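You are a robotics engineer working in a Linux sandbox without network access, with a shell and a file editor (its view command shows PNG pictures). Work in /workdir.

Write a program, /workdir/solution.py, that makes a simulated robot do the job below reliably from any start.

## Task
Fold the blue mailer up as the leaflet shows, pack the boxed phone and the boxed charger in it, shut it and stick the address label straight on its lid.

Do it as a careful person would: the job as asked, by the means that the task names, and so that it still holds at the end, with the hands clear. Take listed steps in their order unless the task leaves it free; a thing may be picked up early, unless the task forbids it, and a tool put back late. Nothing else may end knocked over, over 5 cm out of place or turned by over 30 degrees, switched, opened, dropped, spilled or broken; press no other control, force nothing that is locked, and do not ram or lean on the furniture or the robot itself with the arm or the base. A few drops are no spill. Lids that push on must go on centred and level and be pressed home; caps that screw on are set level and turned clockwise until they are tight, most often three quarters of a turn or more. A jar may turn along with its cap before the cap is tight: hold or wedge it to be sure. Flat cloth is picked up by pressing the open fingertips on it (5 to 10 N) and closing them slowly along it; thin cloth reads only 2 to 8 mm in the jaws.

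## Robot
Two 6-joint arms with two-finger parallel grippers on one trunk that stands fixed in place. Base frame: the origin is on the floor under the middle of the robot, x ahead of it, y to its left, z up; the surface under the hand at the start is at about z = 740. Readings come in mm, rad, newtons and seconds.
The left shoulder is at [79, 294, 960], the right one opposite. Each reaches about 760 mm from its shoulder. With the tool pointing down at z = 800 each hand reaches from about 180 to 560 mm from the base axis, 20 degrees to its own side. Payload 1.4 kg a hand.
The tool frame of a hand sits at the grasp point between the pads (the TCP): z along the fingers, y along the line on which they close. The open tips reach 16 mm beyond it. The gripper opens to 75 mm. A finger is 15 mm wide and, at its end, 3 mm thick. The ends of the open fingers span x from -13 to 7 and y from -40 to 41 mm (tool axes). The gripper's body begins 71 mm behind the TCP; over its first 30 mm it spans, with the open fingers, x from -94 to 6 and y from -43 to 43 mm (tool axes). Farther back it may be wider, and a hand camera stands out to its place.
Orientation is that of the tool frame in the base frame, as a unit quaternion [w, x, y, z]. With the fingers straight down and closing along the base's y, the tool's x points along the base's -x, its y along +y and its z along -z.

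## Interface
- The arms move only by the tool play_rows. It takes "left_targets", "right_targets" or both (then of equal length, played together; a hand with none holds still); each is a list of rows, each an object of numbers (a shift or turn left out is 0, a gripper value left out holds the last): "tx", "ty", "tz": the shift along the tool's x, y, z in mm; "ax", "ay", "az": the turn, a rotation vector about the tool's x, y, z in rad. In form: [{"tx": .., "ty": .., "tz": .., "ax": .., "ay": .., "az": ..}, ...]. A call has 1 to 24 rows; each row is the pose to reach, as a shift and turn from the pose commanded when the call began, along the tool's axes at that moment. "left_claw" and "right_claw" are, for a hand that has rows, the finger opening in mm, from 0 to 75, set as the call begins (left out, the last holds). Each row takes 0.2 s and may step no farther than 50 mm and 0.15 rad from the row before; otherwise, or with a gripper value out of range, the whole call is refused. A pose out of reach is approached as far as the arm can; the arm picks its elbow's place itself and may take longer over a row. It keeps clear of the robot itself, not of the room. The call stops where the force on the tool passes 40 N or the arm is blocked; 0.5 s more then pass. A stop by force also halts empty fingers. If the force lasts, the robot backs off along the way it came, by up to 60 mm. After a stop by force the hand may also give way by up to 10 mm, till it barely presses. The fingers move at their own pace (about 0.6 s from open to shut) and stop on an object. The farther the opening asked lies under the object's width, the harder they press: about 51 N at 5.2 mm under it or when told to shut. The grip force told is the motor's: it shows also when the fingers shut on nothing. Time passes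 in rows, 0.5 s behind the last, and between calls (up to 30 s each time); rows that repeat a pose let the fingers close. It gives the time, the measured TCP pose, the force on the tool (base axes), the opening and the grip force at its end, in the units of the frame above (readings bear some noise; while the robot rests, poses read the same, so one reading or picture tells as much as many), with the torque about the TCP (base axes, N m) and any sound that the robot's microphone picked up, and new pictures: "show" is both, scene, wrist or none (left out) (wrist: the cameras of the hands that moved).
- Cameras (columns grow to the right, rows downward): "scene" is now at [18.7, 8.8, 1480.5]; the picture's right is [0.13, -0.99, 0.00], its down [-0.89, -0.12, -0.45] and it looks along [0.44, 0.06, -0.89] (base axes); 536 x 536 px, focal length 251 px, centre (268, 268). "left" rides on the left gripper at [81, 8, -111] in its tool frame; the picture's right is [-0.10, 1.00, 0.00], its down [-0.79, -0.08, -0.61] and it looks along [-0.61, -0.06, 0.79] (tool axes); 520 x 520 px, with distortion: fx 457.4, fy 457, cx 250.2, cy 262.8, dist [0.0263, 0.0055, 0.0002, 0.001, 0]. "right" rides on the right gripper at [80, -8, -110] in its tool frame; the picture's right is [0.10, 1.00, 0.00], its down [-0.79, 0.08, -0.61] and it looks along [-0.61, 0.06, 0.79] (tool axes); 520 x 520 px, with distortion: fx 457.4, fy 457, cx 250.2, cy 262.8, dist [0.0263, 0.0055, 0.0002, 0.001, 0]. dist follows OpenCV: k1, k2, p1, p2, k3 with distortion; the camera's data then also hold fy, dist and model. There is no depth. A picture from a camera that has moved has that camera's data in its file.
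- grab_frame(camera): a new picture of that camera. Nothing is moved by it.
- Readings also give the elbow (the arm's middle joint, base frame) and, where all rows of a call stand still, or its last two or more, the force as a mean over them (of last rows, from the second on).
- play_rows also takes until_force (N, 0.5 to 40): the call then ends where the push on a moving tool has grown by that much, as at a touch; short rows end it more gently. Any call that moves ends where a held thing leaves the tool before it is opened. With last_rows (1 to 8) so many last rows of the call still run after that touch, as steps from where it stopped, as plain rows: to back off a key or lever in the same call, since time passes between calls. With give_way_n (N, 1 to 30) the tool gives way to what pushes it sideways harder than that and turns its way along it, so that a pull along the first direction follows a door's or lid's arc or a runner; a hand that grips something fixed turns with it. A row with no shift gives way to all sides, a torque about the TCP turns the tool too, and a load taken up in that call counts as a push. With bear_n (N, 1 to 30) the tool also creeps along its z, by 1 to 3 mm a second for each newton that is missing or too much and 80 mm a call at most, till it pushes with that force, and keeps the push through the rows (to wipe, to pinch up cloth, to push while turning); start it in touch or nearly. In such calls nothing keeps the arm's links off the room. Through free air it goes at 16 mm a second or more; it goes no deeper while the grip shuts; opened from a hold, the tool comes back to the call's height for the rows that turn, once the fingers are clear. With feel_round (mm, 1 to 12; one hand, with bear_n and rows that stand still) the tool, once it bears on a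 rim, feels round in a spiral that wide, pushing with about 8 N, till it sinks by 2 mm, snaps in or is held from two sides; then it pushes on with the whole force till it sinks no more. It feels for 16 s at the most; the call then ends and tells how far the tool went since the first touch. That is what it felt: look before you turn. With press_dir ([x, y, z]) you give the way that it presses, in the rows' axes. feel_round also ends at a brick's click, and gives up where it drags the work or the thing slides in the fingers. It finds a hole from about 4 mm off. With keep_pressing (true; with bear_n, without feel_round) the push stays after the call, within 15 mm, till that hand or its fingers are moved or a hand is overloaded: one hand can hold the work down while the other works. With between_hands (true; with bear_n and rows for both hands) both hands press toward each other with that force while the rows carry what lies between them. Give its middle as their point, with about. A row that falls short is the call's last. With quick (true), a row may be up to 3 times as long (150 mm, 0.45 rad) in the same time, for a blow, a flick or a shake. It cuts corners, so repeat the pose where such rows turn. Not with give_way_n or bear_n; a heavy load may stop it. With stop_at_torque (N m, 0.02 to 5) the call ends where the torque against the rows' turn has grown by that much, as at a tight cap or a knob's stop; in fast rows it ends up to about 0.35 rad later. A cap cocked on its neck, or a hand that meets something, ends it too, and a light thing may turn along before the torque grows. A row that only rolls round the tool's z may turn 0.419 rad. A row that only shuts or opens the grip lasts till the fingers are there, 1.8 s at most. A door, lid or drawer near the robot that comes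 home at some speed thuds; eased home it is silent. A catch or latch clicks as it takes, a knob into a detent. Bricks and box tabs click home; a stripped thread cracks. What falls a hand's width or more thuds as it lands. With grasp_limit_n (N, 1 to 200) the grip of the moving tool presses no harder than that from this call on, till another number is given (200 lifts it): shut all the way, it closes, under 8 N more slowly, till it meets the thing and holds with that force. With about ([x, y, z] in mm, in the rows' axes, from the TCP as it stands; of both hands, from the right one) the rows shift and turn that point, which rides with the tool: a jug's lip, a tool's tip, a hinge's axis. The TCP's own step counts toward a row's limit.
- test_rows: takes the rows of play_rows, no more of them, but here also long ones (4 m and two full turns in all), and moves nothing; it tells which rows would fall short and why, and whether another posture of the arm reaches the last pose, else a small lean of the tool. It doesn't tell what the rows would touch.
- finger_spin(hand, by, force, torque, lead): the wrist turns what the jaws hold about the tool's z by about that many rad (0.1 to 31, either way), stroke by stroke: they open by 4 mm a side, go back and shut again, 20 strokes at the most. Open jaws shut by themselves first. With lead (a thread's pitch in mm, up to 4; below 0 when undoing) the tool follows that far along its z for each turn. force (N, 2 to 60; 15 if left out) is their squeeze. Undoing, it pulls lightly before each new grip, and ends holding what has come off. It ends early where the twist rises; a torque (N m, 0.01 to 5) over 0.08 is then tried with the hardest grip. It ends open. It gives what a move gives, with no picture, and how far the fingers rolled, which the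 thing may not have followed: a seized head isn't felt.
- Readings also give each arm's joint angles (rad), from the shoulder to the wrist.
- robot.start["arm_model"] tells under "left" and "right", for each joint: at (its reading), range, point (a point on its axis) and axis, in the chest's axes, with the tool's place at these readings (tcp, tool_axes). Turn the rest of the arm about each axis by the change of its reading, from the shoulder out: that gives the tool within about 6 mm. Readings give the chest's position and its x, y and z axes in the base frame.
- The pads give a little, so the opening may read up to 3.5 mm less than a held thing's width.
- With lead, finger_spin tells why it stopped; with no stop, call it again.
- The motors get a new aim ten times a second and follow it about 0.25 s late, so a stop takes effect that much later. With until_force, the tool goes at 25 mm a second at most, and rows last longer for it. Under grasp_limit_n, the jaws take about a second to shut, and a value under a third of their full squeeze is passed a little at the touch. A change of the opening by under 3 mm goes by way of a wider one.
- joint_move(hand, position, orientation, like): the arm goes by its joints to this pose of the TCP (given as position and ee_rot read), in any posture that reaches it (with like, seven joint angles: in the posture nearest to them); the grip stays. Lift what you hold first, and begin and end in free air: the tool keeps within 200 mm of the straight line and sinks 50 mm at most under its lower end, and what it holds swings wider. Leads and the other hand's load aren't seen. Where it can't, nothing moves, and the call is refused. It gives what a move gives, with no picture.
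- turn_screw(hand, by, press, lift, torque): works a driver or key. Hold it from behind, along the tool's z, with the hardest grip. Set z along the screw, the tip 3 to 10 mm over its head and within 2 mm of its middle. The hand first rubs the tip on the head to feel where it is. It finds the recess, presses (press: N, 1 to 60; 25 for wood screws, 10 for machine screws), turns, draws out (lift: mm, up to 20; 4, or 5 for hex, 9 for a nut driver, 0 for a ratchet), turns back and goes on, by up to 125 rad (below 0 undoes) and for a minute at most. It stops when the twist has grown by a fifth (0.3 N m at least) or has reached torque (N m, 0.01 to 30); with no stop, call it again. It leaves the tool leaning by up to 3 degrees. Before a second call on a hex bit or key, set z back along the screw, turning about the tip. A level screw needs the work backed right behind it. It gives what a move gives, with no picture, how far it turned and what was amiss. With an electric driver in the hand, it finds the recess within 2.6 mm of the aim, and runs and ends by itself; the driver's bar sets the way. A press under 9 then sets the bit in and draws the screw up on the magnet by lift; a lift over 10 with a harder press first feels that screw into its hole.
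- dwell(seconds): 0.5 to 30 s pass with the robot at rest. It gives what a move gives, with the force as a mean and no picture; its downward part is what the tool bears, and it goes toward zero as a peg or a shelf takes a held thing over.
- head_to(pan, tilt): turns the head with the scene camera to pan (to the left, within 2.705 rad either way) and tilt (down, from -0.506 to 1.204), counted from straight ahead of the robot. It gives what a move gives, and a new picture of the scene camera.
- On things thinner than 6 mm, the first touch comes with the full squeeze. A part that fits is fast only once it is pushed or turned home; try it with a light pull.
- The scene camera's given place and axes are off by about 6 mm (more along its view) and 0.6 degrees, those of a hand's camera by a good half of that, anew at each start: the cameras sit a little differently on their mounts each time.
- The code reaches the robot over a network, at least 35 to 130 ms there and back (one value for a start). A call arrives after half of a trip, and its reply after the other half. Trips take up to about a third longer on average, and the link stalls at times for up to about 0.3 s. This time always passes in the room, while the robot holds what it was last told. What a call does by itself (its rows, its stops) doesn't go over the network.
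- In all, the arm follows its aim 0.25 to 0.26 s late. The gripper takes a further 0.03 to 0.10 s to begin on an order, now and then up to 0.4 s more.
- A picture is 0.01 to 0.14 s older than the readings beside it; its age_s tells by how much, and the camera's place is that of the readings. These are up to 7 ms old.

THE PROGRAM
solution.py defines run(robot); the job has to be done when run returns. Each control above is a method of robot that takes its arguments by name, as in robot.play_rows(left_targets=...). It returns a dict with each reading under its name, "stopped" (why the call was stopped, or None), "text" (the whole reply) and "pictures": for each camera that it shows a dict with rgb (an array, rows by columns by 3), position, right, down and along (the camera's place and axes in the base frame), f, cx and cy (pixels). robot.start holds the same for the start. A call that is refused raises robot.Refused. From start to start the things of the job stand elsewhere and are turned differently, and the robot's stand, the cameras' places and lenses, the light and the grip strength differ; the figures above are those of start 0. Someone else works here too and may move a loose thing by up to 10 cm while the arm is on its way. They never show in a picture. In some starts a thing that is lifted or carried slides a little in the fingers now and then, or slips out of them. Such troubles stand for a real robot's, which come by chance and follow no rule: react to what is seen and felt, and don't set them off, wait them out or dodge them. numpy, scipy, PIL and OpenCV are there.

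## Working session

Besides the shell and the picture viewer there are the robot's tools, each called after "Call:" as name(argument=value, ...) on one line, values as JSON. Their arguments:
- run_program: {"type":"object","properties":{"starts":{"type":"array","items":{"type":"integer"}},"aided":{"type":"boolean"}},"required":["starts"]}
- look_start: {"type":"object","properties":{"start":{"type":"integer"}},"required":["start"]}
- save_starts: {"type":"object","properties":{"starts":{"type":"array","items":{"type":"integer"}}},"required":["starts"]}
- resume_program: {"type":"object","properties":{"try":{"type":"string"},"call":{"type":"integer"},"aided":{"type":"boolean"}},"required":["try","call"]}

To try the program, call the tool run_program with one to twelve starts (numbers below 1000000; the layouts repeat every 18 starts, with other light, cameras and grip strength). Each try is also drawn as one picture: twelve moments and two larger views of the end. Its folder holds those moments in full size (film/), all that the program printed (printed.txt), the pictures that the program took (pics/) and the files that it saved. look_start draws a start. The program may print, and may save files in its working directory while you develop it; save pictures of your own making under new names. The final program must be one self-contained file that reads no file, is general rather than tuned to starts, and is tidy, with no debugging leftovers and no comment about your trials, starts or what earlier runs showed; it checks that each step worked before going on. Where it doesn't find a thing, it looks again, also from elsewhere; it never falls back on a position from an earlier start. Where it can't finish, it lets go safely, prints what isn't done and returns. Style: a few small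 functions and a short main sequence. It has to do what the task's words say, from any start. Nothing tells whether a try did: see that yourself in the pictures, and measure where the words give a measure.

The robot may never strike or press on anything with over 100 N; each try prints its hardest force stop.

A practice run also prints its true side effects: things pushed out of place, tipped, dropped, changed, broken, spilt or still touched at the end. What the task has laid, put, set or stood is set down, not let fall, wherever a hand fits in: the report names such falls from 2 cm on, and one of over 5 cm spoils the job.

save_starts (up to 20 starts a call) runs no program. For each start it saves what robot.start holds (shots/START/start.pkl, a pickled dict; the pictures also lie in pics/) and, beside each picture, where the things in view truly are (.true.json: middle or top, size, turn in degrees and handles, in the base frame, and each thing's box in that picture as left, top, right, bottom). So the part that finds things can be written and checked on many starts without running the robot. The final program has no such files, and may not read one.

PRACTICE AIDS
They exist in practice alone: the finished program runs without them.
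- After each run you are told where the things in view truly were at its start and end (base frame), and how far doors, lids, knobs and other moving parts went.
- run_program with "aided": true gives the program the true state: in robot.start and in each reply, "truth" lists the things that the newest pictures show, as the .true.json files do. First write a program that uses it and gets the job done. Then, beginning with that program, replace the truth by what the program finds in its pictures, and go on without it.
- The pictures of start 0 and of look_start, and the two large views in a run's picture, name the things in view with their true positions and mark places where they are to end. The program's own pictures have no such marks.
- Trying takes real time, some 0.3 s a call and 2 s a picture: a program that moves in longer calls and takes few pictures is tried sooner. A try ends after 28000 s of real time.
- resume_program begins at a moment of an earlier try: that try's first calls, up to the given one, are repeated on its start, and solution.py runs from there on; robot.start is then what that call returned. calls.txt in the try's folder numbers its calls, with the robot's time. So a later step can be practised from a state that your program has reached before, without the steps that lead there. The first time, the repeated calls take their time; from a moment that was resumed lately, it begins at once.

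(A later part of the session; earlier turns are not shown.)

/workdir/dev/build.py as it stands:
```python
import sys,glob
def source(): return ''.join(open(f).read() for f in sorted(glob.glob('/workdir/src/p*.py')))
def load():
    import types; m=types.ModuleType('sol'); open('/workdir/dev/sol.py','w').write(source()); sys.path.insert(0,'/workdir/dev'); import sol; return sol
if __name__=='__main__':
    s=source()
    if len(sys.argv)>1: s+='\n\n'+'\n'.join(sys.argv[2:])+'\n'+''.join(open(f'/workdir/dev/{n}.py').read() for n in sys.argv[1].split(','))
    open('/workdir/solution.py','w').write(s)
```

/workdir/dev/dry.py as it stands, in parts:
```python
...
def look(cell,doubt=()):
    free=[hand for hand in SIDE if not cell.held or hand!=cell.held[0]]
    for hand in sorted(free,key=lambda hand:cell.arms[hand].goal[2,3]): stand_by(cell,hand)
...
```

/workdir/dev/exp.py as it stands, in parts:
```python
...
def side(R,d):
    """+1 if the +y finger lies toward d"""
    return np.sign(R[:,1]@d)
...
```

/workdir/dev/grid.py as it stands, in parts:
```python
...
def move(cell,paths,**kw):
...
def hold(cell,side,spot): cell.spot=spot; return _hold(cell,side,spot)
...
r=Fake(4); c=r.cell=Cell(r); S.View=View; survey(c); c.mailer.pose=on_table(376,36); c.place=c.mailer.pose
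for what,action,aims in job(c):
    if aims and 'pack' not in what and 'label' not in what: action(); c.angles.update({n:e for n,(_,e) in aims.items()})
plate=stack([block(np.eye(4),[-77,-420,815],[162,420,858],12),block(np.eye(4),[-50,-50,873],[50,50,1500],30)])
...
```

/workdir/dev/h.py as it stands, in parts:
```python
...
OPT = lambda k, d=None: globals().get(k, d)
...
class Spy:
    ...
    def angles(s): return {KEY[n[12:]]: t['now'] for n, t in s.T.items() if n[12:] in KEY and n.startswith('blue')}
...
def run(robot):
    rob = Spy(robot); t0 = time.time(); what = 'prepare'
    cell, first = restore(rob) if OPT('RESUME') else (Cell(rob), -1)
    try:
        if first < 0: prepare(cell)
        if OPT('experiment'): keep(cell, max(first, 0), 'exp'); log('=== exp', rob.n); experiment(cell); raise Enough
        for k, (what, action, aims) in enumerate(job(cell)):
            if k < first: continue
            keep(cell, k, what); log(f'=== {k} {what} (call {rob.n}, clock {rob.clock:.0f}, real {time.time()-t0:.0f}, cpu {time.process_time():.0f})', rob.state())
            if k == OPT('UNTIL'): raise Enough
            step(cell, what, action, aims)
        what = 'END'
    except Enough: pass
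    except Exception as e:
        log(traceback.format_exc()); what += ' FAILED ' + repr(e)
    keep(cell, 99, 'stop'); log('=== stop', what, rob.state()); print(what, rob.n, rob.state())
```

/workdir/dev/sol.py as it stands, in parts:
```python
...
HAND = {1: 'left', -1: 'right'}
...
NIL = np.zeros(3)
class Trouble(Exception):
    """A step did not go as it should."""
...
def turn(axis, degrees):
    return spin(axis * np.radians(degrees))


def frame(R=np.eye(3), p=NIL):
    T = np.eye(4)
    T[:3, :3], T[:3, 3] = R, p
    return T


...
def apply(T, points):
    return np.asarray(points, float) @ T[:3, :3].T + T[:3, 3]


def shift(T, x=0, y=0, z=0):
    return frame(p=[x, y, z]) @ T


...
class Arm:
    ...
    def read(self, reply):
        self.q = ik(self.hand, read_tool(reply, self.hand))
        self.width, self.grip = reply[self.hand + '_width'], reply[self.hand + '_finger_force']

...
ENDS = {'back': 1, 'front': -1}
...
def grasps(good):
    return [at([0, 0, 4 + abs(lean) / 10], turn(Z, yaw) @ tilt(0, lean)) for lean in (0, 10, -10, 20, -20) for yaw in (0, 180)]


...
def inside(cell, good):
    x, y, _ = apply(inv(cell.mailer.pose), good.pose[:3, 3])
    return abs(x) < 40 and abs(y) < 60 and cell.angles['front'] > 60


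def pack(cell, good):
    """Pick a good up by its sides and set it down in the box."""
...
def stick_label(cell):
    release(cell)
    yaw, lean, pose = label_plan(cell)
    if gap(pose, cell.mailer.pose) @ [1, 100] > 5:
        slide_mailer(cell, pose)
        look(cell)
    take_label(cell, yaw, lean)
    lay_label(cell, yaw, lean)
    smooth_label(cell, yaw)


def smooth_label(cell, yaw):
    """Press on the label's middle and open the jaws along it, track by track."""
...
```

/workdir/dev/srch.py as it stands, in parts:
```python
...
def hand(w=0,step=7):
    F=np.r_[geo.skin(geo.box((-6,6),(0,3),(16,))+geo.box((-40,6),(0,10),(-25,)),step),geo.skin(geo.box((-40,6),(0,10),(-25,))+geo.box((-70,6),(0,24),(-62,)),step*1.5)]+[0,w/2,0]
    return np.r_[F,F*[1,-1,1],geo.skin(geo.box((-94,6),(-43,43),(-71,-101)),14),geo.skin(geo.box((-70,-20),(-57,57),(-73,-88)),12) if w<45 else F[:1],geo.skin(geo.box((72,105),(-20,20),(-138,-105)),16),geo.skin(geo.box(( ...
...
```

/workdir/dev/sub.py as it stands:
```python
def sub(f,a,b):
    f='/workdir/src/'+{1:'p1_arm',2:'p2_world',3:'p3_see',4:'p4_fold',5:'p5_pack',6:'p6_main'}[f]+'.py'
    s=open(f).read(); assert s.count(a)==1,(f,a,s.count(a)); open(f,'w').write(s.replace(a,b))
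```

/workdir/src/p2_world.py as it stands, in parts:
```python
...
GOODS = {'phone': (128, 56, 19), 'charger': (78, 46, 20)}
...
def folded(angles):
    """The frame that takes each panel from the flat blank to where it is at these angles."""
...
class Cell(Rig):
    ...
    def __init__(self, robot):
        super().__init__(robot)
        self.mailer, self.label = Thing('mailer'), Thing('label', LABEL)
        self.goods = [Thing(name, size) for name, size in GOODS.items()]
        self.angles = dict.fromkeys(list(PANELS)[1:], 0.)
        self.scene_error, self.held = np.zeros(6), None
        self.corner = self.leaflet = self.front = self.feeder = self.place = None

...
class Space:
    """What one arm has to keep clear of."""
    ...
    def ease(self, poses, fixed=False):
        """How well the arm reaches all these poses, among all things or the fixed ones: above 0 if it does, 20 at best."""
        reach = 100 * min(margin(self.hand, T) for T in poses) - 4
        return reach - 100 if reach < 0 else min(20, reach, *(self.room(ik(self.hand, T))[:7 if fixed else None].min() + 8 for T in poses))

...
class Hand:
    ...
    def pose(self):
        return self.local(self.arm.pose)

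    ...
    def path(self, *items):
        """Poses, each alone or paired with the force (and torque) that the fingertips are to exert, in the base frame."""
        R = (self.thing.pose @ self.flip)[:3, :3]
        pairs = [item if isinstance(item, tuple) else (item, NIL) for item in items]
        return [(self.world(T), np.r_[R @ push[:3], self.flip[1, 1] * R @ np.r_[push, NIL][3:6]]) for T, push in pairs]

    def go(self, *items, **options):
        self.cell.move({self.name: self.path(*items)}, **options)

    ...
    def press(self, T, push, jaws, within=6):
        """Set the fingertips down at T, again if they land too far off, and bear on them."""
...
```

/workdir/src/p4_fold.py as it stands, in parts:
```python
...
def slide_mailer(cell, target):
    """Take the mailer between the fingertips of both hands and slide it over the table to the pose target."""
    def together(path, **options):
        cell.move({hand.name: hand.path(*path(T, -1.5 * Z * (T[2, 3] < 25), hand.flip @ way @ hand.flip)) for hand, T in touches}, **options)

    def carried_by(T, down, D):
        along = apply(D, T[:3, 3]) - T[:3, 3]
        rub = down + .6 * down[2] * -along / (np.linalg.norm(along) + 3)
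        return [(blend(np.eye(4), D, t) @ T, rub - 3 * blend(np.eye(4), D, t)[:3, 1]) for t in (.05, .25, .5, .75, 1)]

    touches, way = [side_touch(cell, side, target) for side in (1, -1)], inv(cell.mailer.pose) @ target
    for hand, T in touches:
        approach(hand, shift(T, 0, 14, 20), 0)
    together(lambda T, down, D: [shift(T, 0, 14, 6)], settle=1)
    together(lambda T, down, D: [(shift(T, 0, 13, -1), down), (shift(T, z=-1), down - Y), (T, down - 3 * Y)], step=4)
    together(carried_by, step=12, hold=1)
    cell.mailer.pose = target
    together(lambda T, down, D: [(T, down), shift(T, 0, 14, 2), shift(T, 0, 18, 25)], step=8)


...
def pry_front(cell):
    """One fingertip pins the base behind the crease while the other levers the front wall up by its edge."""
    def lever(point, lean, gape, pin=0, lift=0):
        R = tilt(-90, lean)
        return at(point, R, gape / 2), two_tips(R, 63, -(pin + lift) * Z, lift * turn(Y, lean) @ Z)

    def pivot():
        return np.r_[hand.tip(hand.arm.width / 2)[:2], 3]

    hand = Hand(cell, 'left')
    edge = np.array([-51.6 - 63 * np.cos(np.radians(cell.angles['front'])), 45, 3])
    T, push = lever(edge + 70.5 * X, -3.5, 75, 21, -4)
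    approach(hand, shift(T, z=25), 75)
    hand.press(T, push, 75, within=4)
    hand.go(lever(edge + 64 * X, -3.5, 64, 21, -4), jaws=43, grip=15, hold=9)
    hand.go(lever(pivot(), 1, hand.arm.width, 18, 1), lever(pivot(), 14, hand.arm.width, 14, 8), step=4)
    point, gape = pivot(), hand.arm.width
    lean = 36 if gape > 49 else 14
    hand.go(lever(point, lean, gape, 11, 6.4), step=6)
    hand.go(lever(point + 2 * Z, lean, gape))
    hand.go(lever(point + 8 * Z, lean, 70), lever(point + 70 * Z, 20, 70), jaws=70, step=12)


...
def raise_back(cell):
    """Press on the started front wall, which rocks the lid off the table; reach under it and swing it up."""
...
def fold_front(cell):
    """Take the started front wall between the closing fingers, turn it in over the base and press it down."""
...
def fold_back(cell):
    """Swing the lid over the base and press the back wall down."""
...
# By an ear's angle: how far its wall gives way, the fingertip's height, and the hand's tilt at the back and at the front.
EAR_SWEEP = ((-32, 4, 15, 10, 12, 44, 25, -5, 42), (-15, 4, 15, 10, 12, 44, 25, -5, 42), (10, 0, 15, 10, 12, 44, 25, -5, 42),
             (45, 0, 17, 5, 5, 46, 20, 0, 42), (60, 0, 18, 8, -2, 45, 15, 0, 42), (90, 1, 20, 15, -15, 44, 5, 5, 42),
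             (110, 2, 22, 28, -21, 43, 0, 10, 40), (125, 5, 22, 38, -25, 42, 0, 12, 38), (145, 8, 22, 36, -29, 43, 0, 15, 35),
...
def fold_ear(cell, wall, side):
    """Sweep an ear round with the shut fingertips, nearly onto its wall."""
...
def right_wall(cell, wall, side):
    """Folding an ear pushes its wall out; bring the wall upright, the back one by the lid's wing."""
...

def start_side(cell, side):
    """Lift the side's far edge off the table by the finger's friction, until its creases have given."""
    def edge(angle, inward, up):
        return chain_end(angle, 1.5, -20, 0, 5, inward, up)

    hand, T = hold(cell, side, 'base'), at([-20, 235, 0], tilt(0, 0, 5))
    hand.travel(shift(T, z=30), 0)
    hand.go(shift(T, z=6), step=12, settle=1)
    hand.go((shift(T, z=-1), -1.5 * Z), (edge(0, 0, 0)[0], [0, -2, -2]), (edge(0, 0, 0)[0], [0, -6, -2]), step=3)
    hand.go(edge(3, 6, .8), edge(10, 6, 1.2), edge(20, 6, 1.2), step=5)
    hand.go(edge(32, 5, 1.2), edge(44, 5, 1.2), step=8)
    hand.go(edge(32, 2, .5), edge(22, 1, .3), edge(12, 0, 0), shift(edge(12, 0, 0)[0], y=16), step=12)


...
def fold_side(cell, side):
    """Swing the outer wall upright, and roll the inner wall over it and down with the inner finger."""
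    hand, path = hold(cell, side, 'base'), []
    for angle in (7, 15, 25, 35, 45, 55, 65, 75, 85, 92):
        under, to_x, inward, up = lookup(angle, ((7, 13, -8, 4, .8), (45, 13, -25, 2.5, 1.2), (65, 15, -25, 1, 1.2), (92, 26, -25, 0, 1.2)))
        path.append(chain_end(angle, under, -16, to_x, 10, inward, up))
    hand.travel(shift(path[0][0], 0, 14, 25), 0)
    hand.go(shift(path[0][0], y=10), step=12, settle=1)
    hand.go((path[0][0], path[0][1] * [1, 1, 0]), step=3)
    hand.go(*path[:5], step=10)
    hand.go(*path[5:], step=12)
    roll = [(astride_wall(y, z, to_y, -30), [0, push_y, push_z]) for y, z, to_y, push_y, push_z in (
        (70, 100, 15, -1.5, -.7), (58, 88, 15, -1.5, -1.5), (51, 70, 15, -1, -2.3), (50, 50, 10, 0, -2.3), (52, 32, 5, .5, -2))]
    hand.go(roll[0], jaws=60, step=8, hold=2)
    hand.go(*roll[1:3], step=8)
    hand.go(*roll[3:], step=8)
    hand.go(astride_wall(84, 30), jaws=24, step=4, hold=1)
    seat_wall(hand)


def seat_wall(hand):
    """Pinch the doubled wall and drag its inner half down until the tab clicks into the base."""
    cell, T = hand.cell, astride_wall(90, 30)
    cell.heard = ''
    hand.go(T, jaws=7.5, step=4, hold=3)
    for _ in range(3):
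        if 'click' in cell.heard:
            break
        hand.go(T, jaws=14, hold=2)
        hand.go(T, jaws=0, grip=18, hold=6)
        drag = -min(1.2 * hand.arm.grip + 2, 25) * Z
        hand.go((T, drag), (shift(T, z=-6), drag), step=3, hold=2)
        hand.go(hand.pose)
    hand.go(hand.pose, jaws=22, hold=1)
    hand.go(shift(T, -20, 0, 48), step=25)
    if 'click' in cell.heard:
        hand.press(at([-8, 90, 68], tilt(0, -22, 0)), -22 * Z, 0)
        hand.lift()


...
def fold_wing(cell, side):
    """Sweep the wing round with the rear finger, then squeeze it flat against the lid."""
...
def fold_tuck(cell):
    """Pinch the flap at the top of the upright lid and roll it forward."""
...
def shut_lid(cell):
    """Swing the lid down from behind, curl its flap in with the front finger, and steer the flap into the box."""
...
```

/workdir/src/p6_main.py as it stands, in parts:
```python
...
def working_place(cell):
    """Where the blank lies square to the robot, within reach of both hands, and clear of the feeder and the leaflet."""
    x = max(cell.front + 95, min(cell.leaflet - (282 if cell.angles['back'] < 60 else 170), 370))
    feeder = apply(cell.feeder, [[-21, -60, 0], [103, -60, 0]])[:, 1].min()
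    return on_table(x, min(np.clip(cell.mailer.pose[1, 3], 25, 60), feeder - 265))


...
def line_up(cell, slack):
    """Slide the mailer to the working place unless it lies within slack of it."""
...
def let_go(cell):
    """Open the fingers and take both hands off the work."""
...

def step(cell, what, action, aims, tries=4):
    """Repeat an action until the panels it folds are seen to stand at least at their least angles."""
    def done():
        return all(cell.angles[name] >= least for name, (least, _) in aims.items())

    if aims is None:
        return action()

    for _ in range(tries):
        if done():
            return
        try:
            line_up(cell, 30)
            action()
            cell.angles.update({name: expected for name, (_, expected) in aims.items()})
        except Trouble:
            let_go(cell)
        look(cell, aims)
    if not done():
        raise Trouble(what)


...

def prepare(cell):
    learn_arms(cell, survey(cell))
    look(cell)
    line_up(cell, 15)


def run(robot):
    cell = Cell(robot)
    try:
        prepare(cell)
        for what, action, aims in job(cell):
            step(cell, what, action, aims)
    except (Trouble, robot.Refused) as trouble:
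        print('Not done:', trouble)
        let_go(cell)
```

```bash
cd /workdir && cat > /tmp/e1.py <<'EOF'
import sys; sys.path.insert(0,'/workdir/dev')
from sub import sub
sub(4,"""((-32, 4, 15, 10, 12, 44, 25, -5, 42), (-15, 4, 15, 10, 12, 44, 25, -5, 42), (10, 0, 15, 10, 12, 44, 25, -5, 42),
             (45, 0, 17, 5, 5, 46, 20, 0, 42),""","""((-32, 4, 15, 10, 12, 44, 50, 4, 38), (-15, 4, 15, 10, 12, 44, 50, 4, 38), (10, 0, 15, 10, 12, 44, 42, 2, 39),
             (45, 0, 17, 5, 5, 46, 22, 0, 42),""")
sub(4,"""    hand.go(lever(point, lean, gape, 11, 6.4), step=6)
    hand.go(lever(point + 2 * Z, lean, gape))
""","""    hand.go(lever(point, lean, gape, 11, 6.4), jaws=43, grip=24, step=6)
    hand.go(lever(point, lean, 68, 6), jaws=68, hold=1)
""")
sub(4,"""    together(carried_by, step=12, hold=1)
""","""    together(carried_by, step=12, hold=1)
    for _ in range(2):
        cell.move({name: [(arm.goal, arm.wrench + np.r_[(arm.goal - arm.pose)[:2, 3] / 5, 0, NIL])] for name, arm in cell.arms.items()}, hold=1)
""")
sub(6,"""    x = max(cell.front + 95, min(cell.leaflet - (282 if cell.angles['back'] < 60 else 170), 370))""",
"""    x = max(cell.front + 95, min(cell.leaflet - (282 if cell.angles['back'] < 25 else 230), 380))""")
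s=open('/workdir/src/p6_main.py').read()
a=s.index('def step('); b=s.index('def prepare(')
s=s[:a]+'''def step(cell, what, action, expected, done, tries=4):
    """Repeat an action until it is seen to have worked; expected holds the angles that it should leave."""
    for _ in range(tries):
        if done():
            return
        try:
            line_up(cell, 30)
            action()
            cell.angles.update(expected)
        except Trouble:
            let_go(cell)
        look(cell, expected)
    if not done():
        raise Trouble(what)


def job(cell):
    """The steps of the job: what each is, its action, the angles that it should leave, and how to tell that it is done."""
    def stands(name, least):
        return lambda: cell.angles[name] >= least

    yield 'start the front wall', lambda: pry_front(cell), {'front': 20}, stands('front', 13)
    yield 'raise the back wall', lambda: raise_back(cell), {'back': 39, 'front': 10}, stands('back', 25)
    yield 'lift the front wall', lambda: pry_front(cell), {'front': 22}, stands('front', 17)
    yield 'fold the front wall', lambda: fold_front(cell), {'front': 80}, stands('front', 70)
    yield 'fold the back wall', lambda: fold_back(cell), {'back': 82}, stands('back', 74)
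    for s in (1, -1):
        for wall in ENDS:
            ear = wall + ' ear', s
            yield f'fold the {HAND[s]} {wall} ear', lambda: fold_ear(cell, wall, s), {wall: 62, ear: 85}, stands(ear, 72)
            yield f'right the {wall} wall', lambda: right_wall(cell, wall, s), {wall: 80}, stands(wall, 75)
    for s in (-1, 1):
        outer, top, inner = ((name, s) for name in ('outer', 'top', 'inner'))
        yield f'start the {HAND[s]} wall', lambda: start_side(cell, s), {outer: 7, top: 11}, lambda: side_edge(cell, s)[2] > 14
        yield f'fold the {HAND[s]} wall', lambda: fold_side(cell, s), {outer: 90, top: 88, inner: 91}, lambda: s in cell.seated
    for good in cell.goods:
        yield f'pack the {good.name}', lambda: pack(cell, good), {}, lambda: inside(cell, good)
    for s in (1, -1):
        yield f'fold the {HAND[s]} wing', lambda: fold_wing(cell, s), {('wing', s): 95}, stands(('wing', s), 82)
    yield 'fold the tuck flap', lambda: fold_tuck(cell), {'tuck': 48}, stands('tuck', 38)
    yield 'shut the lid', lambda: shut_lid(cell), {'lid': 91, 'tuck': 88}, stands('lid', 84)
    yield 'stick the label on', lambda: stick_label(cell), {}, lambda: cell.labelled


'''+s[b:]
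s=s.replace("""        for what, action, aims in job(cell):
            step(cell, what, action, aims)""","""        for task in job(cell):
            step(cell, *task)""")
open('/workdir/src/p6_main.py','w').write(s)
sub(2,"""        self.scene_error, self.held = np.zeros(6), None
""","""        self.scene_error, self.held, self.seated, self.labelled = np.zeros(6), None, set(), False
""")
sub(4,"""def start_side(cell, side):""","""def side_edge(cell, side):
    \"\"\"Where the far edge of a side's three panels is, as seen on the left side.\"\"\"
    return apply(folded(cell.angles)['inner', side], [0, 223.3 * side, 1.5]) * [1, side, 1]


def start_side(cell, side):""")
sub(4,"""    hand, path = hold(cell, side, 'base'), []
    for angle in (7, 15, 25, 35, 45, 55, 65, 75, 85, 92):
        under,""","""    hand, path, (_, y, z) = hold(cell, side, 'base'), [], side_edge(cell, side)
    start = np.clip(np.degrees(np.arctan2(z, y - 93.2)) - 3, 7, 60)
    for angle in np.linspace(start, 92, 10):
        under,""")
sub(4,"""    if 'click' in cell.heard:
        hand.press(""","""    if 'click' in cell.heard:
        cell.seated.add(hand.flip[1, 1])
        hand.press(""")
sub(5,"""    smooth_label(cell, yaw)

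""","""    smooth_label(cell, yaw)
    cell.labelled = True

""")
s=open('/workdir/dev/h.py').read()
s=s.replace("for k, (what, action, aims) in enumerate(job(cell)):","for k, (what, *task) in enumerate(job(cell)):").replace("step(cell, what, action, aims)","step(cell, what, *task, **({'tries': TRIES} if OPT('TRIES') else {}))")
open('/workdir/dev/h.py','w').write(s)
s=open('/workdir/dev/dry.py').read()
s=s.replace("for what,action,aims in","for what,action,aims,done in").replace("c.angles.update({n:e for n,(_,e) in aims.items()})","c.angles.update(aims)")
open('/workdir/dev/dry.py','w').write(s)
s=open('/workdir/dev/grid.py').read()
s=s.replace("for what,action,aims in","for what,action,aims,done in").replace("c.angles.update({n:e for n,(_,e) in aims.items()})","c.angles.update(aims)")
open('/workdir/dev/grid.py','w').write(s)
EOF
python3 /tmp/e1.py && cd dev && python3 grid.py 0 && python3 dry.py 0 2 7 10
```

```text
                         y=-20           | y=20            | y=60            | y=100            x=300..440
pry_front l              PPPP....3333333 | PPPPP.....33333 | PPPPP.......333 | PPPPP........33
raise_back r             PPPP........... | PPPP........... | PPP............ | PPP............
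raise_back l             ...........2222 | ...........2222 | ...........2222 | ..........22222
fold_front l             PPPP........322 | PPPPP........33 | PPPPP........33 | PPPPP........33
fold_back l              ...........2222 | ...........2222 | ...........2222 | ..........22222
release r                ............... | ............... | ............... | ...............
holdbase r               ............... | ............... | ............... | ...............
fold_ear l               PP..........222 | PP..........222 | PP.........3222 | PP.......333333
right_wall l             ............222 | .............22 | .............22 | .............22
fold_ear l F             PP............. | PP............. | PP............. | PP.............
right_wall l F           P.............. | P.............. | P.............. | P..............
holdbase l               ............... | ............... | ............... | ...............
fold_ear r               PP..........222 | PP..........222 | PP..........222 | PP.........2222
right_wall r             .............22 | ............222 | ...........2222 | ..........22222
fold_ear r F             PP............. | PP............. | PP............. | PP............2
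right_wall r F           P.............. | P.............. | OO............. | OOO............
start_side r             P.............. | P.............. | P.............. | P..............
fold_side r              PPPPPP......... | PPPPPP......... | PPPPPP......... | PPPPPP.........
seat_wall r              PPPPPP......... | PPPPPPP........ | PPPPPPP........ | PPPPPPP........
release l                ............... | ............... | ............... | ...............
start_side l             P.............. | P.............. | P.............. | P..............
fold_side l              PPPPPP......... | PPPPPP......... | PPPPPP......... | PPPPPP.........
seat_wall l              PPPPPPP........ | PPPPPP......... | PPPPPP......... | PPPPPP.........
holdgoods r              PP............. | P.............. | P.............. | P..............
fold_wing l              ............... | ............... | ..............3 | ...........3333
holdgoods l              P.............. | PP............. | PP............. | PP.............
fold_wing r              ............... | ............... | ............... | ...............
holdwall l               P.............. | ............... | ............... | ...............
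fold_tuck r              33333333....... | 33333.......... | ............... | ..............2
shut_lid r               PPPPP.......... | PPPPP.......... | OPPPP.......222 | OOPOOO...222222
start 0 [376.3  24. ] 5 -> [380.  25.]
prepared 46 554 7s
calls 446 rows 3682 39s
   stand_by:782 l T ('wing', 1):-33
   stand_by:782 r T ('wing', -1):-33
   slide_mailer:926 l T feeder:-24
   slide_mailer:927 l feeder:-14
   slide_mailer:928 l feeder:-21
   slide_mailer:929 l feeder:-20
   slide_mailer:931 l feeder:-19
   slide_mailer:933 l feeder:-19
   start_side:1109 l T feeder:-16
   start_side:1110 l feeder:-8
   start_side:1111 l feeder:-15
   fold_side:1128 l T feeder:-19
   take_label:1381 l feeder:-12
   take_label:1384 l feeder:-8
start 2 [436. 136.] 16 -> [380.  60.]
prepared 62 653 6s
TROUBLE a pose lies beyond the right arm ['    hand.travel(shift(T, z=815 - good.pose[2, 3]), force=weight, without=good)', '  File "/workdir/dev/sol.py", line 482, in travel', '    ~~~~~~^^^^^^^^^^^^^^^^^^^^^^^^^^^^^^^^^^^^^^^^^^^^^^^^^^^^^^']
calls 313 rows 2792 31s
   stand_by:782 l T ('wing', 1):-33
   stand_by:782 r T ('wing', -1):-33
   hold:879 r T reach:0.04
   fold_ear:1069 l T reach:0.04
start 7 [415.2  15.9] 11 -> [380.  25.]
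prepared 58 690 10s
calls 462 rows 3856 44s
   stand_by:782 l T ('wing', 1):-33
   stand_by:782 r T ('wing', -1):-33
   slide_mailer:926 l T feeder:-14
   slide_mailer:928 l feeder:-9
   start_side:1109 l T feeder:-14
   start_side:1110 l feeder:-8
   start_side:1111 l feeder:-15
   fold_side:1128 l T feeder:-18
   take_label:1381 l feeder:-10
start 10 [420.  24.] 18 -> [380.  25.]
prepared 55 619 7s
calls 456 rows 3722 42s
   stand_by:782 l T ('wing', 1):-33
   stand_by:782 r T ('wing', -1):-33
   slide_mailer:928 l feeder:-12
   slide_mailer:933 l feeder:-9
   fold_ear:1069 l T feeder:-14
   start_side:1109 l T feeder:-17
   start_side:1110 l feeder:-8
   start_side:1111 l feeder:-15
   fold_side:1128 l T feeder:-15
   take_label:1381 l feeder:-10
```

```bash
cd /workdir && cat > /tmp/e2.py <<'EOF'
import sys; sys.path.insert(0,'/workdir/dev')
from sub import sub
sub(5,"""    space = Space(cell, 'right', 75, without=good)
    space.other = space.other + 1000 * np.r_[Y, 0]
    return max(((min(space.ease([shift(pose @ T, z=z) for z in (20, 90)]), 10) - k / 4, T) for k, T in enumerate(grasps(good))),
               key=lambda option: option[0])""",
"""    def ease(T):
        return min(space.ease([shift(pose @ T, z=z) for z in (20, 90)]), 10,
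                   space.ease([shift(packed_pose(cell.place, good, T) @ T, z=z) for z in (20, 70)], fixed=True))

    space = Space(cell, 'right', 75, without=good)
    space.other = space.other + 1000 * np.r_[Y, 0]
    return max(((ease(T) - k / 4, T) for k, T in enumerate(grasps(good))), key=lambda option: option[0])""")
sub(5,"""def packed_pose(cell, good, T):
    \"\"\"Where the good is to lie in the box when it is held by grasp T: the charger goes on top of the phone.\"\"\"
    below = sum(other.size[2] for other in cell.goods[:cell.goods.index(good)])
    return cell.mailer.pose @ frame(turn(Z, -90 * np.sign(T[0, 0])), [-3, 0, 3 + below])""",
"""def packed_pose(box, good, T):
    \"\"\"Where the good is to lie in the box when it is held by grasp T: the charger goes on top of the phone.\"\"\"
    return box @ frame(turn(Z, -90 * np.sign(T[0, 0])), [-3, 0, 3 + GOODS['phone'][2] * (good.name == 'charger')])""")
sub(5,"packed_pose(cell, good, T)\n    hand.travel","packed_pose(cell.mailer.pose, good, T)\n    hand.travel")
sub(6,"np.clip(cell.mailer.pose[1, 3], 25, 60)","np.clip(cell.mailer.pose[1, 3], 25, 45)")
EOF
python3 /tmp/e2.py && cd dev && python3 dry.py 2 | tail -12; cd .. ; python3 dev/build.py h "UNTIL=17" "TRUTH=0" "TRIES=2"
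```

```text
start 2 [436. 136.] 16 -> [380.  45.]
prepared 62 662 10s
calls 449 rows 3570 45s
   stand_by:782 l T ('wing', 1):-33
   stand_by:782 r T ('wing', -1):-33
   take_label:1383 l feeder:-10
```

Call:
run_program(starts=[0,2,7,10,11], aided=true)

```text
start 0: the program ran to its end; ended at 535 s after 272 calls; force stops 0; side effects: pc mailer is still touched; picture: runs/082_start0/film.png
truly, at the start (base frame, mm): blue mailer middle [376.0, 36.0, 741.0], turned -86.0 degrees; boxed phone middle [547.0, -158.0, 749.0], turned 46.0 degrees; blue mailer inside top [380.0, 37.0, 743.0], turned -86.0 degrees; boxed charger middle [366.0, -279.0, 750.0], turned 77.0 degrees; address label middle [414.0, 384.0, 815.0], turned -90.0 degrees; blue mailer left wall top middle [363.0, 196.0, 741.0], turned to -0.0 degrees (shut 90.0, open 0.0); blue mailer left outer wall middle [366.0, 161.0, 741.0], turned to -0.0 degrees (shut 90.0, open 0.0); blue mailer left inner wall middle [360.0, 229.0, 741.0], turned to -0.0 degrees (shut 90.0, open 0.0); blue mailer left front ear middle [286.0, 142.0, 741.0], turned to -0.0 degrees (shut 90.0, open 0.0); blue mailer left back ear middle [448.0, 155.0, 741.0], turned to 0.0 degrees (shut 90.0, open 0.0); blue mailer front wall middle [293.0, 30.0, 741.0], turned to 0.0 degrees (shut 90.0, open 0.0); blue mailer right front ear middle [303.0, -82.0, 741.0], turned to -0.0 degrees (shut 90.0, open 0.0); blue mailer back wall middle [459.0, 43.0, 741.0], turned to -0.0 degrees (shut 90.0, open 0.0); blue mailer left lid wing middle [531.0, 154.0, 741.0], turned to 0.0 degrees (shut 90.0, open 0.0); label feeder middle [457.0, 384.0, 777.0], turned -90.0 degrees; blue mailer right inner wall middle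 [391.0, -157.0, 741.0], turned to -0.0 degrees (shut 90.0, open 0.0)
truly, at the end (base frame, mm): blue mailer middle [384.0, 34.0, 741.0], turned -95.0 degrees; boxed phone middle [547.0, -158.0, 749.0], turned 46.0 degrees; blue mailer inside top [388.0, 34.0, 743.0], turned -95.0 degrees; boxed charger middle [366.0, -279.0, 750.0], turned 77.0 degrees; address label middle [414.0, 384.0, 815.0], turned -90.0 degrees; blue mailer front wall middle [323.0, 39.0, 771.0], turned to 72.9 degrees (shut 90.0, open 0.0); blue mailer right outer wall middle [374.0, -90.0, 742.0], turned to 0.2 degrees (shut 90.0, open 0.0); blue mailer right front ear middle [314.0, -73.0, 770.0], turned to -1.0 degrees (shut 90.0, open 0.0); blue mailer back wall middle [461.0, 28.0, 759.0], turned to 34.5 degrees (shut 90.0, open 0.0); blue mailer right back ear middle [451.0, -84.0, 758.0], turned to -0.0 degrees (shut 90.0, open 0.0); blue mailer right wall top middle [371.0, -125.0, 742.0], turned to 0.1 degrees (shut 90.0, open 0.0); blue mailer right inner wall middle [368.0, -159.0, 742.0], turned to -0.0 degrees (shut 90.0, open 0.0); blue mailer left front ear middle [332.0, 151.0, 770.0], turned to -1.0 degrees (shut 90.0, open 0.0); blue mailer lid middle [528.0, 23.0, 805.0], turned to -0.2 degrees (shut 90.0, open 0.0); blue mailer left outer wall middle [394.0, 159.0, 742.0], turned to 0.0 degrees (shut 90.0, open 0.0); blue mailer right lid wing middle [519.0, -82.0, 806.0], turned to 1.3 degrees (shut 90.0, open 0.0)
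truly, parts that move: blue mailer left wall top turns from 90 (shut) to 0 (open) degrees: -0 at the start, -0.3 to -0 on the way, 0 at the end; blue mailer left outer wall turns from 90 (shut) to 0 (open) degrees: -0 at the start, -0 to 0.8 on the way, 0 at the end; blue mailer left inner wall turns from 90 (shut) to 0 (open) degrees: -0 at the start, -0.2 to -0 on the way, -0 at the end; blue mailer left front ear turns from 90 (shut) to 0 (open) degrees: -0 at the start, -6.9 to 0.1 on the way, -1 at the end; blue mailer left back ear turns from 90 (shut) to 0 (open) degrees: 0 at the start, -2.2 to 3.8 on the way, 0.1 at the end; blue mailer front wall turns from 90 (shut) to 0 (open) degrees: 0 at the start, 0 to 140.8 on the way, 72.9 at the end; blue mailer right front ear turns from 90 (shut) to 0 (open) degrees: -0 at the start, -6.9 to 0.1 on the way, -1 at the end; blue mailer back wall turns from 90 (shut) to 0 (open) degrees: -0 at the start, -0.4 to 88.1 on the way, 34.5 at the end
fold the left back ear FAILED Trouble('fold the left back ear') 272 M[384 34 -4.6] F=73 B=34

start 2: the program ran to its end; ended at 189 s after 85 calls; force stops 1, the hardest at 40 N; side effects: pc label feed is still touched; picture: runs/082_start2/film.png
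truly, at the start (base frame, mm): blue mailer middle [428.0, 134.0, 742.0], turned -73.0 degrees; boxed phone middle [393.0, -251.0, 749.0], turned -35.0 degrees; blue mailer inside top [431.0, 135.0, 743.0], turned -73.0 degrees; boxed charger middle [574.0, -226.0, 750.0], turned -20.0 degrees; address label middle [444.0, 425.0, 815.0], turned -80.0 degrees; blue mailer right front ear middle [382.0, 3.0, 741.0], turned to -0.0 degrees (shut 90.0, open 0.0); blue mailer left front ear middle [317.0, 218.0, 741.0], turned to -0.0 degrees (shut 90.0, open 0.0); blue mailer left outer wall middle [392.0, 253.0, 742.0], turned to -0.0 degrees (shut 90.0, open 0.0); blue mailer left wall top middle [382.0, 287.0, 742.0], turned to -0.0 degrees (shut 90.0, open 0.0); blue mailer front wall middle [348.0, 110.0, 741.0], turned to 0.0 degrees (shut 90.0, open 0.0); blue mailer left inner wall middle [372.0, 319.0, 742.0], turned to -0.0 degrees (shut 90.0, open 0.0); blue mailer right inner wall middle [483.0, -52.0, 742.0], turned to -0.0 degrees (shut 90.0, open 0.0); blue mailer right wall top middle [473.0, -20.0, 742.0], turned to -0.0 degrees (shut 90.0, open 0.0); blue mailer right outer wall middle [463.0, 14.0, 742.0], turned to 0.0 degrees (shut 90.0, open 0.0); blue mailer left back ear middle [474.0, 265.0, 742.0], turned to 0.0 degrees (shut 90.0, open 0.0); blue mailer back wall middle [507.0, 157.0, 742.0], turned to -0.0 degrees (shut 90.0, open 0.0)
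truly, at the end (base frame, mm): blue mailer middle [423.0, 152.0, 742.0], turned -75.0 degrees; boxed phone middle [393.0, -310.0, 749.0], turned -35.0 degrees; blue mailer inside top [427.0, 153.0, 743.0], turned -75.0 degrees; boxed charger middle [544.0, -195.0, 750.0], turned -20.0 degrees; address label middle [449.0, 411.0, 815.0], turned -76.0 degrees; blue mailer left inner wall middle [374.0, 339.0, 742.0], turned to 0.0 degrees (shut 90.0, open 0.0); blue mailer left wall top middle [383.0, 306.0, 742.0], turned to 0.0 degrees (shut 90.0, open 0.0); blue mailer left outer wall middle [391.0, 273.0, 742.0], turned to 0.0 degrees (shut 90.0, open 0.0); blue mailer right inner wall middle [473.0, -36.0, 742.0], turned to -0.0 degrees (shut 90.0, open 0.0); blue mailer left front ear middle [316.0, 240.0, 742.0], turned to 0.0 degrees (shut 90.0, open 0.0); blue mailer left back ear middle [473.0, 281.0, 742.0], turned to 0.0 degrees (shut 90.0, open 0.0); blue mailer right wall top middle [464.0, -3.0, 742.0], turned to -0.0 degrees (shut 90.0, open 0.0); blue mailer right outer wall middle [455.0, 31.0, 742.0], turned to 0.0 degrees (shut 90.0, open 0.0); blue mailer right front ear middle [373.0, 22.0, 742.0], turned to 0.0 degrees (shut 90.0, open 0.0); label feeder middle [487.0, 433.0, 777.0], turned -80.0 degrees; blue mailer left lid wing middle [555.0, 295.0, 742.0], turned to 0.0 degrees (shut 90.0, open 0.0)
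truly, parts that move: blue mailer right front ear turns from 90 (shut) to 0 (open) degrees: -0 at the start, -0 to -0 on the way, 0 at the end; blue mailer left front ear turns from 90 (shut) to 0 (open) degrees: -0 at the start, -0 to -0 on the way, 0 at the end; blue mailer left outer wall turns from 90 (shut) to 0 (open) degrees: -0 at the start, -0 to -0 on the way, 0 at the end; blue mailer left wall top turns from 90 (shut) to 0 (open) degrees: -0 at the start, -0 to -0 on the way, 0 at the end; blue mailer front wall turns from 90 (shut) to 0 (open) degrees: 0 at the start, 0 to 0 on the way, 0 at the end; blue mailer left inner wall turns from 90 (shut) to 0 (open) degrees: -0 at the start, -0 to -0 on the way, 0 at the end; blue mailer right inner wall turns from 90 (shut) to 0 (open) degrees: -0 at the start, -0 to -0 on the way, -0 at the end; blue mailer right wall top turns from 90 (shut) to 0 (open) degrees: -0 at the start, -0 to -0 on the way, -0 at the end
prepare FAILED Trouble('stopped in row 11 (left hand): the force on the tool passed its limit at 40 N (the readings are from after the stop); the commanded pose is now the measured one') 85 M[423 152 15.0]

start 7: the program ran to its end; ended at 92 s after 43 calls; force stops 0; side effects: none; picture: runs/082_start7/film.png
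truly, at the start (base frame, mm): blue mailer middle [420.0, 10.0, 741.0], turned -79.0 degrees; boxed phone middle [402.0, -365.0, 749.0], turned 33.0 degrees; blue mailer inside top [424.0, 11.0, 743.0], turned -79.0 degrees; boxed charger middle [501.0, -314.0, 750.0], turned -18.0 degrees; address label middle [353.0, 388.0, 815.0], turned -109.0 degrees; blue mailer left front ear middle [320.0, 106.0, 741.0], turned to -0.0 degrees (shut 90.0, open 0.0); blue mailer left outer wall middle [398.0, 133.0, 741.0], turned to -0.0 degrees (shut 90.0, open 0.0); blue mailer front wall middle [339.0, -5.0, 741.0], turned to 0.0 degrees (shut 90.0, open 0.0); blue mailer left wall top middle [391.0, 167.0, 741.0], turned to -0.0 degrees (shut 90.0, open 0.0); blue mailer left inner wall middle [385.0, 200.0, 741.0], turned to -0.0 degrees (shut 90.0, open 0.0); blue mailer right front ear middle [361.0, -116.0, 741.0], turned to -0.0 degrees (shut 90.0, open 0.0); blue mailer left back ear middle [480.0, 136.0, 741.0], turned to 0.0 degrees (shut 90.0, open 0.0); blue mailer back wall middle [502.0, 25.0, 741.0], turned to -0.0 degrees (shut 90.0, open 0.0); blue mailer right outer wall middle [443.0, -113.0, 741.0], turned to -0.0 degrees (shut 90.0, open 0.0); blue mailer right wall top middle [450.0, -147.0, 741.0], turned to -0.0 degrees (shut 90.0, open 0.0); blue mailer right inner wall middle [456.0, -181.0, 741.0], turned to -0.0 degrees (shut 90.0, open 0.0)
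truly, at the end (base frame, mm): blue mailer middle [420.0, 10.0, 741.0], turned -79.0 degrees; blue mailer inside top [424.0, 11.0, 743.0], turned -79.0 degrees; address label middle [353.0, 388.0, 815.0], turned -109.0 degrees; blue mailer front wall middle [339.0, -5.0, 741.0], turned to 0.0 degrees (shut 90.0, open 0.0); blue mailer left front ear middle [320.0, 106.0, 741.0], turned to -0.0 degrees (shut 90.0, open 0.0); blue mailer left outer wall middle [398.0, 133.0, 741.0], turned to -0.0 degrees (shut 90.0, open 0.0); blue mailer left wall top middle [391.0, 167.0, 741.0], turned to -0.0 degrees (shut 90.0, open 0.0); blue mailer right front ear middle [361.0, -116.0, 741.0], turned to -0.0 degrees (shut 90.0, open 0.0); blue mailer back wall middle [502.0, 25.0, 741.0], turned to -0.0 degrees (shut 90.0, open 0.0); blue mailer left back ear middle [480.0, 136.0, 741.0], turned to 0.0 degrees (shut 90.0, open 0.0); blue mailer left inner wall middle [385.0, 200.0, 741.0], turned to -0.0 degrees (shut 90.0, open 0.0); blue mailer right outer wall middle [443.0, -113.0, 741.0], turned to -0.0 degrees (shut 90.0, open 0.0); blue mailer right back ear middle [521.0, -86.0, 741.0], turned to 0.0 degrees (shut 90.0, open 0.0); label feeder middle [393.0, 373.0, 777.0], turned -109.0 degrees; blue mailer lid middle [582.0, 40.0, 741.0], turned to -0.0 degrees (shut 90.0, open 0.0); blue mailer left lid wing middle [563.0, 143.0, 741.0], turned to 0.0 degrees (shut 90.0, open 0.0)
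truly, parts that move: blue mailer left front ear turns from 90 (shut) to 0 (open) degrees: -0 at the start, -0 to -0 on the way, -0 at the end; blue mailer left outer wall turns from 90 (shut) to 0 (open) degrees: -0 at the start, -0 to -0 on the way, -0 at the end; blue mailer front wall turns from 90 (shut) to 0 (open) degrees: 0 at the start, 0 to 0 on the way, 0 at the end; blue mailer left wall top turns from 90 (shut) to 0 (open) degrees: -0 at the start, -0 to -0 on the way, -0 at the end; blue mailer left inner wall turns from 90 (shut) to 0 (open) degrees: -0 at the start, -0 to -0 on the way, -0 at the end; blue mailer right front ear turns from 90 (shut) to 0 (open) degrees: -0 at the start, -0 to -0 on the way, -0 at the end; blue mailer left back ear turns from 90 (shut) to 0 (open) degrees: 0 at the start, 0 to 0 on the way, 0 at the end; blue mailer back wall turns from 90 (shut) to 0 (open) degrees: -0 at the start, -0 to -0 on the way, -0 at the end
prepare FAILED Trouble('an arm could not reach') 43 M[420 10 10.7]

start 10: the program ran to its end; ended at 89 s after 42 calls; force stops 0; side effects: none; picture: runs/082_start10/film.png
truly, at the start (base frame, mm): blue mailer middle [416.0, 26.0, 741.0], turned -72.0 degrees; boxed phone middle [413.0, -379.0, 749.0], turned -5.0 degrees; blue mailer inside top [420.0, 27.0, 743.0], turned -72.0 degrees; boxed charger middle [514.0, -248.0, 750.0], turned -82.0 degrees; address label middle [425.0, 374.0, 815.0], turned -102.0 degrees; blue mailer left front ear middle [303.0, 107.0, 741.0], turned to -0.0 degrees (shut 90.0, open 0.0); blue mailer left outer wall middle [377.0, 144.0, 741.0], turned to -0.0 degrees (shut 90.0, open 0.0); blue mailer right front ear middle [374.0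, -107.0, 741.0], turned to -0.0 degrees (shut 90.0, open 0.0); blue mailer left wall top middle [366.0, 177.0, 741.0], turned to -0.0 degrees (shut 90.0, open 0.0); blue mailer front wall middle [337.0, 0.0, 741.0], turned to 0.0 degrees (shut 90.0, open 0.0); blue mailer left inner wall middle [355.0, 210.0, 741.0], turned to -0.0 degrees (shut 90.0, open 0.0); blue mailer left back ear middle [458.0, 158.0, 741.0], turned to 0.0 degrees (shut 90.0, open 0.0); blue mailer right outer wall middle [455.0, -93.0, 741.0], turned to -0.0 degrees (shut 90.0, open 0.0); blue mailer right wall top middle [466.0, -126.0, 741.0], turned to -0.0 degrees (shut 90.0, open 0.0); blue mailer right inner wall middle [477.0, -158.0, 741.0], turned to -0.0 degrees (shut 90.0, open 0.0); blue mailer back wall middle [495.0, 52.0, 741.0], turned to -0.0 degrees (shut 90.0, open 0.0)
truly, at the end (base frame, mm): blue mailer middle [416.0, 26.0, 741.0], turned -72.0 degrees; boxed phone middle [413.0, -379.0, 749.0], turned -5.0 degrees; blue mailer inside top [420.0, 27.0, 743.0], turned -72.0 degrees; address label middle [425.0, 374.0, 815.0], turned -102.0 degrees; blue mailer front wall middle [337.0, 0.0, 741.0], turned to 0.0 degrees (shut 90.0, open 0.0); blue mailer left front ear middle [303.0, 107.0, 741.0], turned to -0.0 degrees (shut 90.0, open 0.0); blue mailer left outer wall middle [377.0, 144.0, 741.0], turned to -0.0 degrees (shut 90.0, open 0.0); blue mailer right front ear middle [374.0, -107.0, 741.0], turned to -0.0 degrees (shut 90.0, open 0.0); blue mailer back wall middle [495.0, 52.0, 741.0], turned to -0.0 degrees (shut 90.0, open 0.0); blue mailer left wall top middle [366.0, 177.0, 741.0], turned to -0.0 degrees (shut 90.0, open 0.0); blue mailer right outer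 wall middle [455.0, -93.0, 741.0], turned to -0.0 degrees (shut 90.0, open 0.0); blue mailer left back ear middle [458.0, 158.0, 741.0], turned to 0.0 degrees (shut 90.0, open 0.0); blue mailer left inner wall middle [355.0, 210.0, 741.0], turned to -0.0 degrees (shut 90.0, open 0.0); blue mailer right wall top middle [466.0, -126.0, 741.0], turned to -0.0 degrees (shut 90.0, open 0.0); blue mailer right back ear middle [529.0, -55.0, 741.0], turned to 0.0 degrees (shut 90.0, open 0.0); blue mailer right inner wall middle [477.0, -158.0, 741.0], turned to -0.0 degrees (shut 90.0, open 0.0)
truly, parts that move: blue mailer left front ear turns from 90 (shut) to 0 (open) degrees: -0 at the start, -0 to -0 on the way, -0 at the end; blue mailer left outer wall turns from 90 (shut) to 0 (open) degrees: -0 at the start, -0 to -0 on the way, -0 at the end; blue mailer right front ear turns from 90 (shut) to 0 (open) degrees: -0 at the start, -0 to -0 on the way, -0 at the end; blue mailer left wall top turns from 90 (shut) to 0 (open) degrees: -0 at the start, -0 to -0 on the way, -0 at the end; blue mailer front wall turns from 90 (shut) to 0 (open) degrees: 0 at the start, 0 to 0 on the way, 0 at the end; blue mailer left inner wall turns from 90 (shut) to 0 (open) degrees: -0 at the start, -0 to -0 on the way, -0 at the end; blue mailer left back ear turns from 90 (shut) to 0 (open) degrees: 0 at the start, 0 to 0 on the way, 0 at the end; blue mailer right outer wall turns from 90 (shut) to 0 (open) degrees: -0 at the start, -0 to -0 on the way, -0 at the end
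prepare FAILED Trouble('an arm could not reach') 42 M[416 26 18.1]

start 11: the program ran to its end; ended at 750 s after 372 calls; force stops 1, the hardest at 40 N; side effects: pc mailer is still touched; picture: runs/082_start11/film.png
truly, at the start (base frame, mm): blue mailer middle [371.0, 120.0, 741.0], turned -117.0 degrees; boxed phone middle [282.0, -300.0, 749.0], turned 60.0 degrees; blue mailer inside top [374.0, 118.0, 743.0], turned -117.0 degrees; boxed charger middle [437.0, -247.0, 750.0], turned 45.0 degrees; address label middle [394.0, 444.0, 815.0], turned -105.0 degrees; blue mailer right inner wall middle [282.0, -52.0, 741.0], turned to -0.0 degrees (shut 90.0, open 0.0); blue mailer right wall top middle [297.0, -22.0, 741.0], turned to -0.0 degrees (shut 90.0, open 0.0); blue mailer right outer wall middle [313.0, 9.0, 741.0], turned to -0.0 degrees (shut 90.0, open 0.0); blue mailer right back ear middle [391.0, -18.0, 741.0], turned to 0.0 degrees (shut 90.0, open 0.0); blue mailer right lid wing middle [468.0, -49.0, 741.0], turned to 0.0 degrees (shut 90.0, open 0.0); blue mailer front wall middle [297.0, 158.0, 741.0], turned to 0.0 degrees (shut 90.0, open 0.0); blue mailer right front ear middle [247.0, 57.0, 741.0], turned to -0.0 degrees (shut 90.0, open 0.0); blue mailer left front ear middle [350.0, 257.0, 741.0], turned to -0.0 degrees (shut 90.0, open 0.0); blue mailer back wall middle [445.0, 82.0, 741.0], turned to -0.0 degrees (shut 90.0, open 0.0); blue mailer left outer wall middle [428.0, 231.0, 741.0], turned to -0.0 degrees (shut 90.0, open 0.0); blue mailer left wall top middle [444.0, 262.0, 741.0], turned to -0.0 degrees (shut 90.0, open 0.0)
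truly, at the end (base frame, mm): blue mailer middle [364.0, 28.0, 741.0], turned -92.0 degrees; boxed phone middle [282.0, -300.0, 749.0], turned 60.0 degrees; blue mailer inside top [368.0, 28.0, 743.0], turned -92.0 degrees; boxed charger middle [438.0, -276.0, 750.0], turned 45.0 degrees; blue mailer left front ear middle [329.0, 126.0, 776.0], turned to 73.1 degrees (shut 90.0, open 0.0); blue mailer front wall middle [304.0, 30.0, 772.0], turned to 74.6 degrees (shut 90.0, open 0.0); blue mailer left back ear middle [416.0, 117.0, 779.0], turned to 89.7 degrees (shut 90.0, open 0.0); blue mailer left outer wall middle [368.0, 153.0, 742.0], turned to 0.2 degrees (shut 90.0, open 0.0); blue mailer back wall middle [433.0, 26.0, 768.0], turned to 57.1 degrees (shut 90.0, open 0.0); blue mailer left wall top middle [370.0, 188.0, 742.0], turned to -0.0 degrees (shut 90.0, open 0.0); blue mailer left inner wall middle [371.0, 222.0, 742.0], turned to -0.0 degrees (shut 90.0, open 0.0); blue mailer lid middle [477.0, 25.0, 836.0], turned to -0.2 degrees (shut 90.0, open 0.0); blue mailer left lid wing middle [481.0, 129.0, 836.0], turned to -1.4 degrees (shut 90.0, open 0.0); blue mailer right back ear middle [414.0, -78.0, 776.0], turned to 49.7 degrees (shut 90.0, open 0.0); blue mailer right front ear middle [301.0, -82.0, 770.0], turned to -0.4 degrees (shut 90.0, open 0.0); blue mailer right outer wall middle [360.0, -97.0, 742.0], turned to 0.0 degrees (shut 90.0, open 0.0)
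truly, parts that move: blue mailer right inner wall turns from 90 (shut) to 0 (open) degrees: -0 at the start, -0 to 0.4 on the way, -0 at the end; blue mailer right wall top turns from 90 (shut) to 0 (open) degrees: -0 at the start, -0.4 to 0.2 on the way, 0 at the end; blue mailer right outer wall turns from 90 (shut) to 0 (open) degrees: -0 at the start, -0.6 to 1.3 on the way, 0 at the end; blue mailer right back ear turns from 90 (shut) to 0 (open) degrees: 0 at the start, -15 to 94.2 on the way, 49.7 at the end; blue mailer right lid wing turns from 90 (shut) to 0 (open) degrees: 0 at the start, 0 to 0 on the way, 0 at the end; blue mailer front wall turns from 90 (shut) to 0 (open) degrees: 0 at the start, 0 to 142.6 on the way, 74.6 at the end; blue mailer right front ear turns from 90 (shut) to 0 (open) degrees: -0 at the start, -10.8 to 0.1 on the way, -0.4 at the end; blue mailer left front ear turns from 90 (shut) to 0 (open) degrees: -0 at the start, -10.8 to 139.6 on the way, 73.1 at the end
fold the right back ear FAILED Trouble('fold the right back ear') 372 M[364 28 -1.8] rbe=50 F=75 lfe=73 B=57 lbe=90
```

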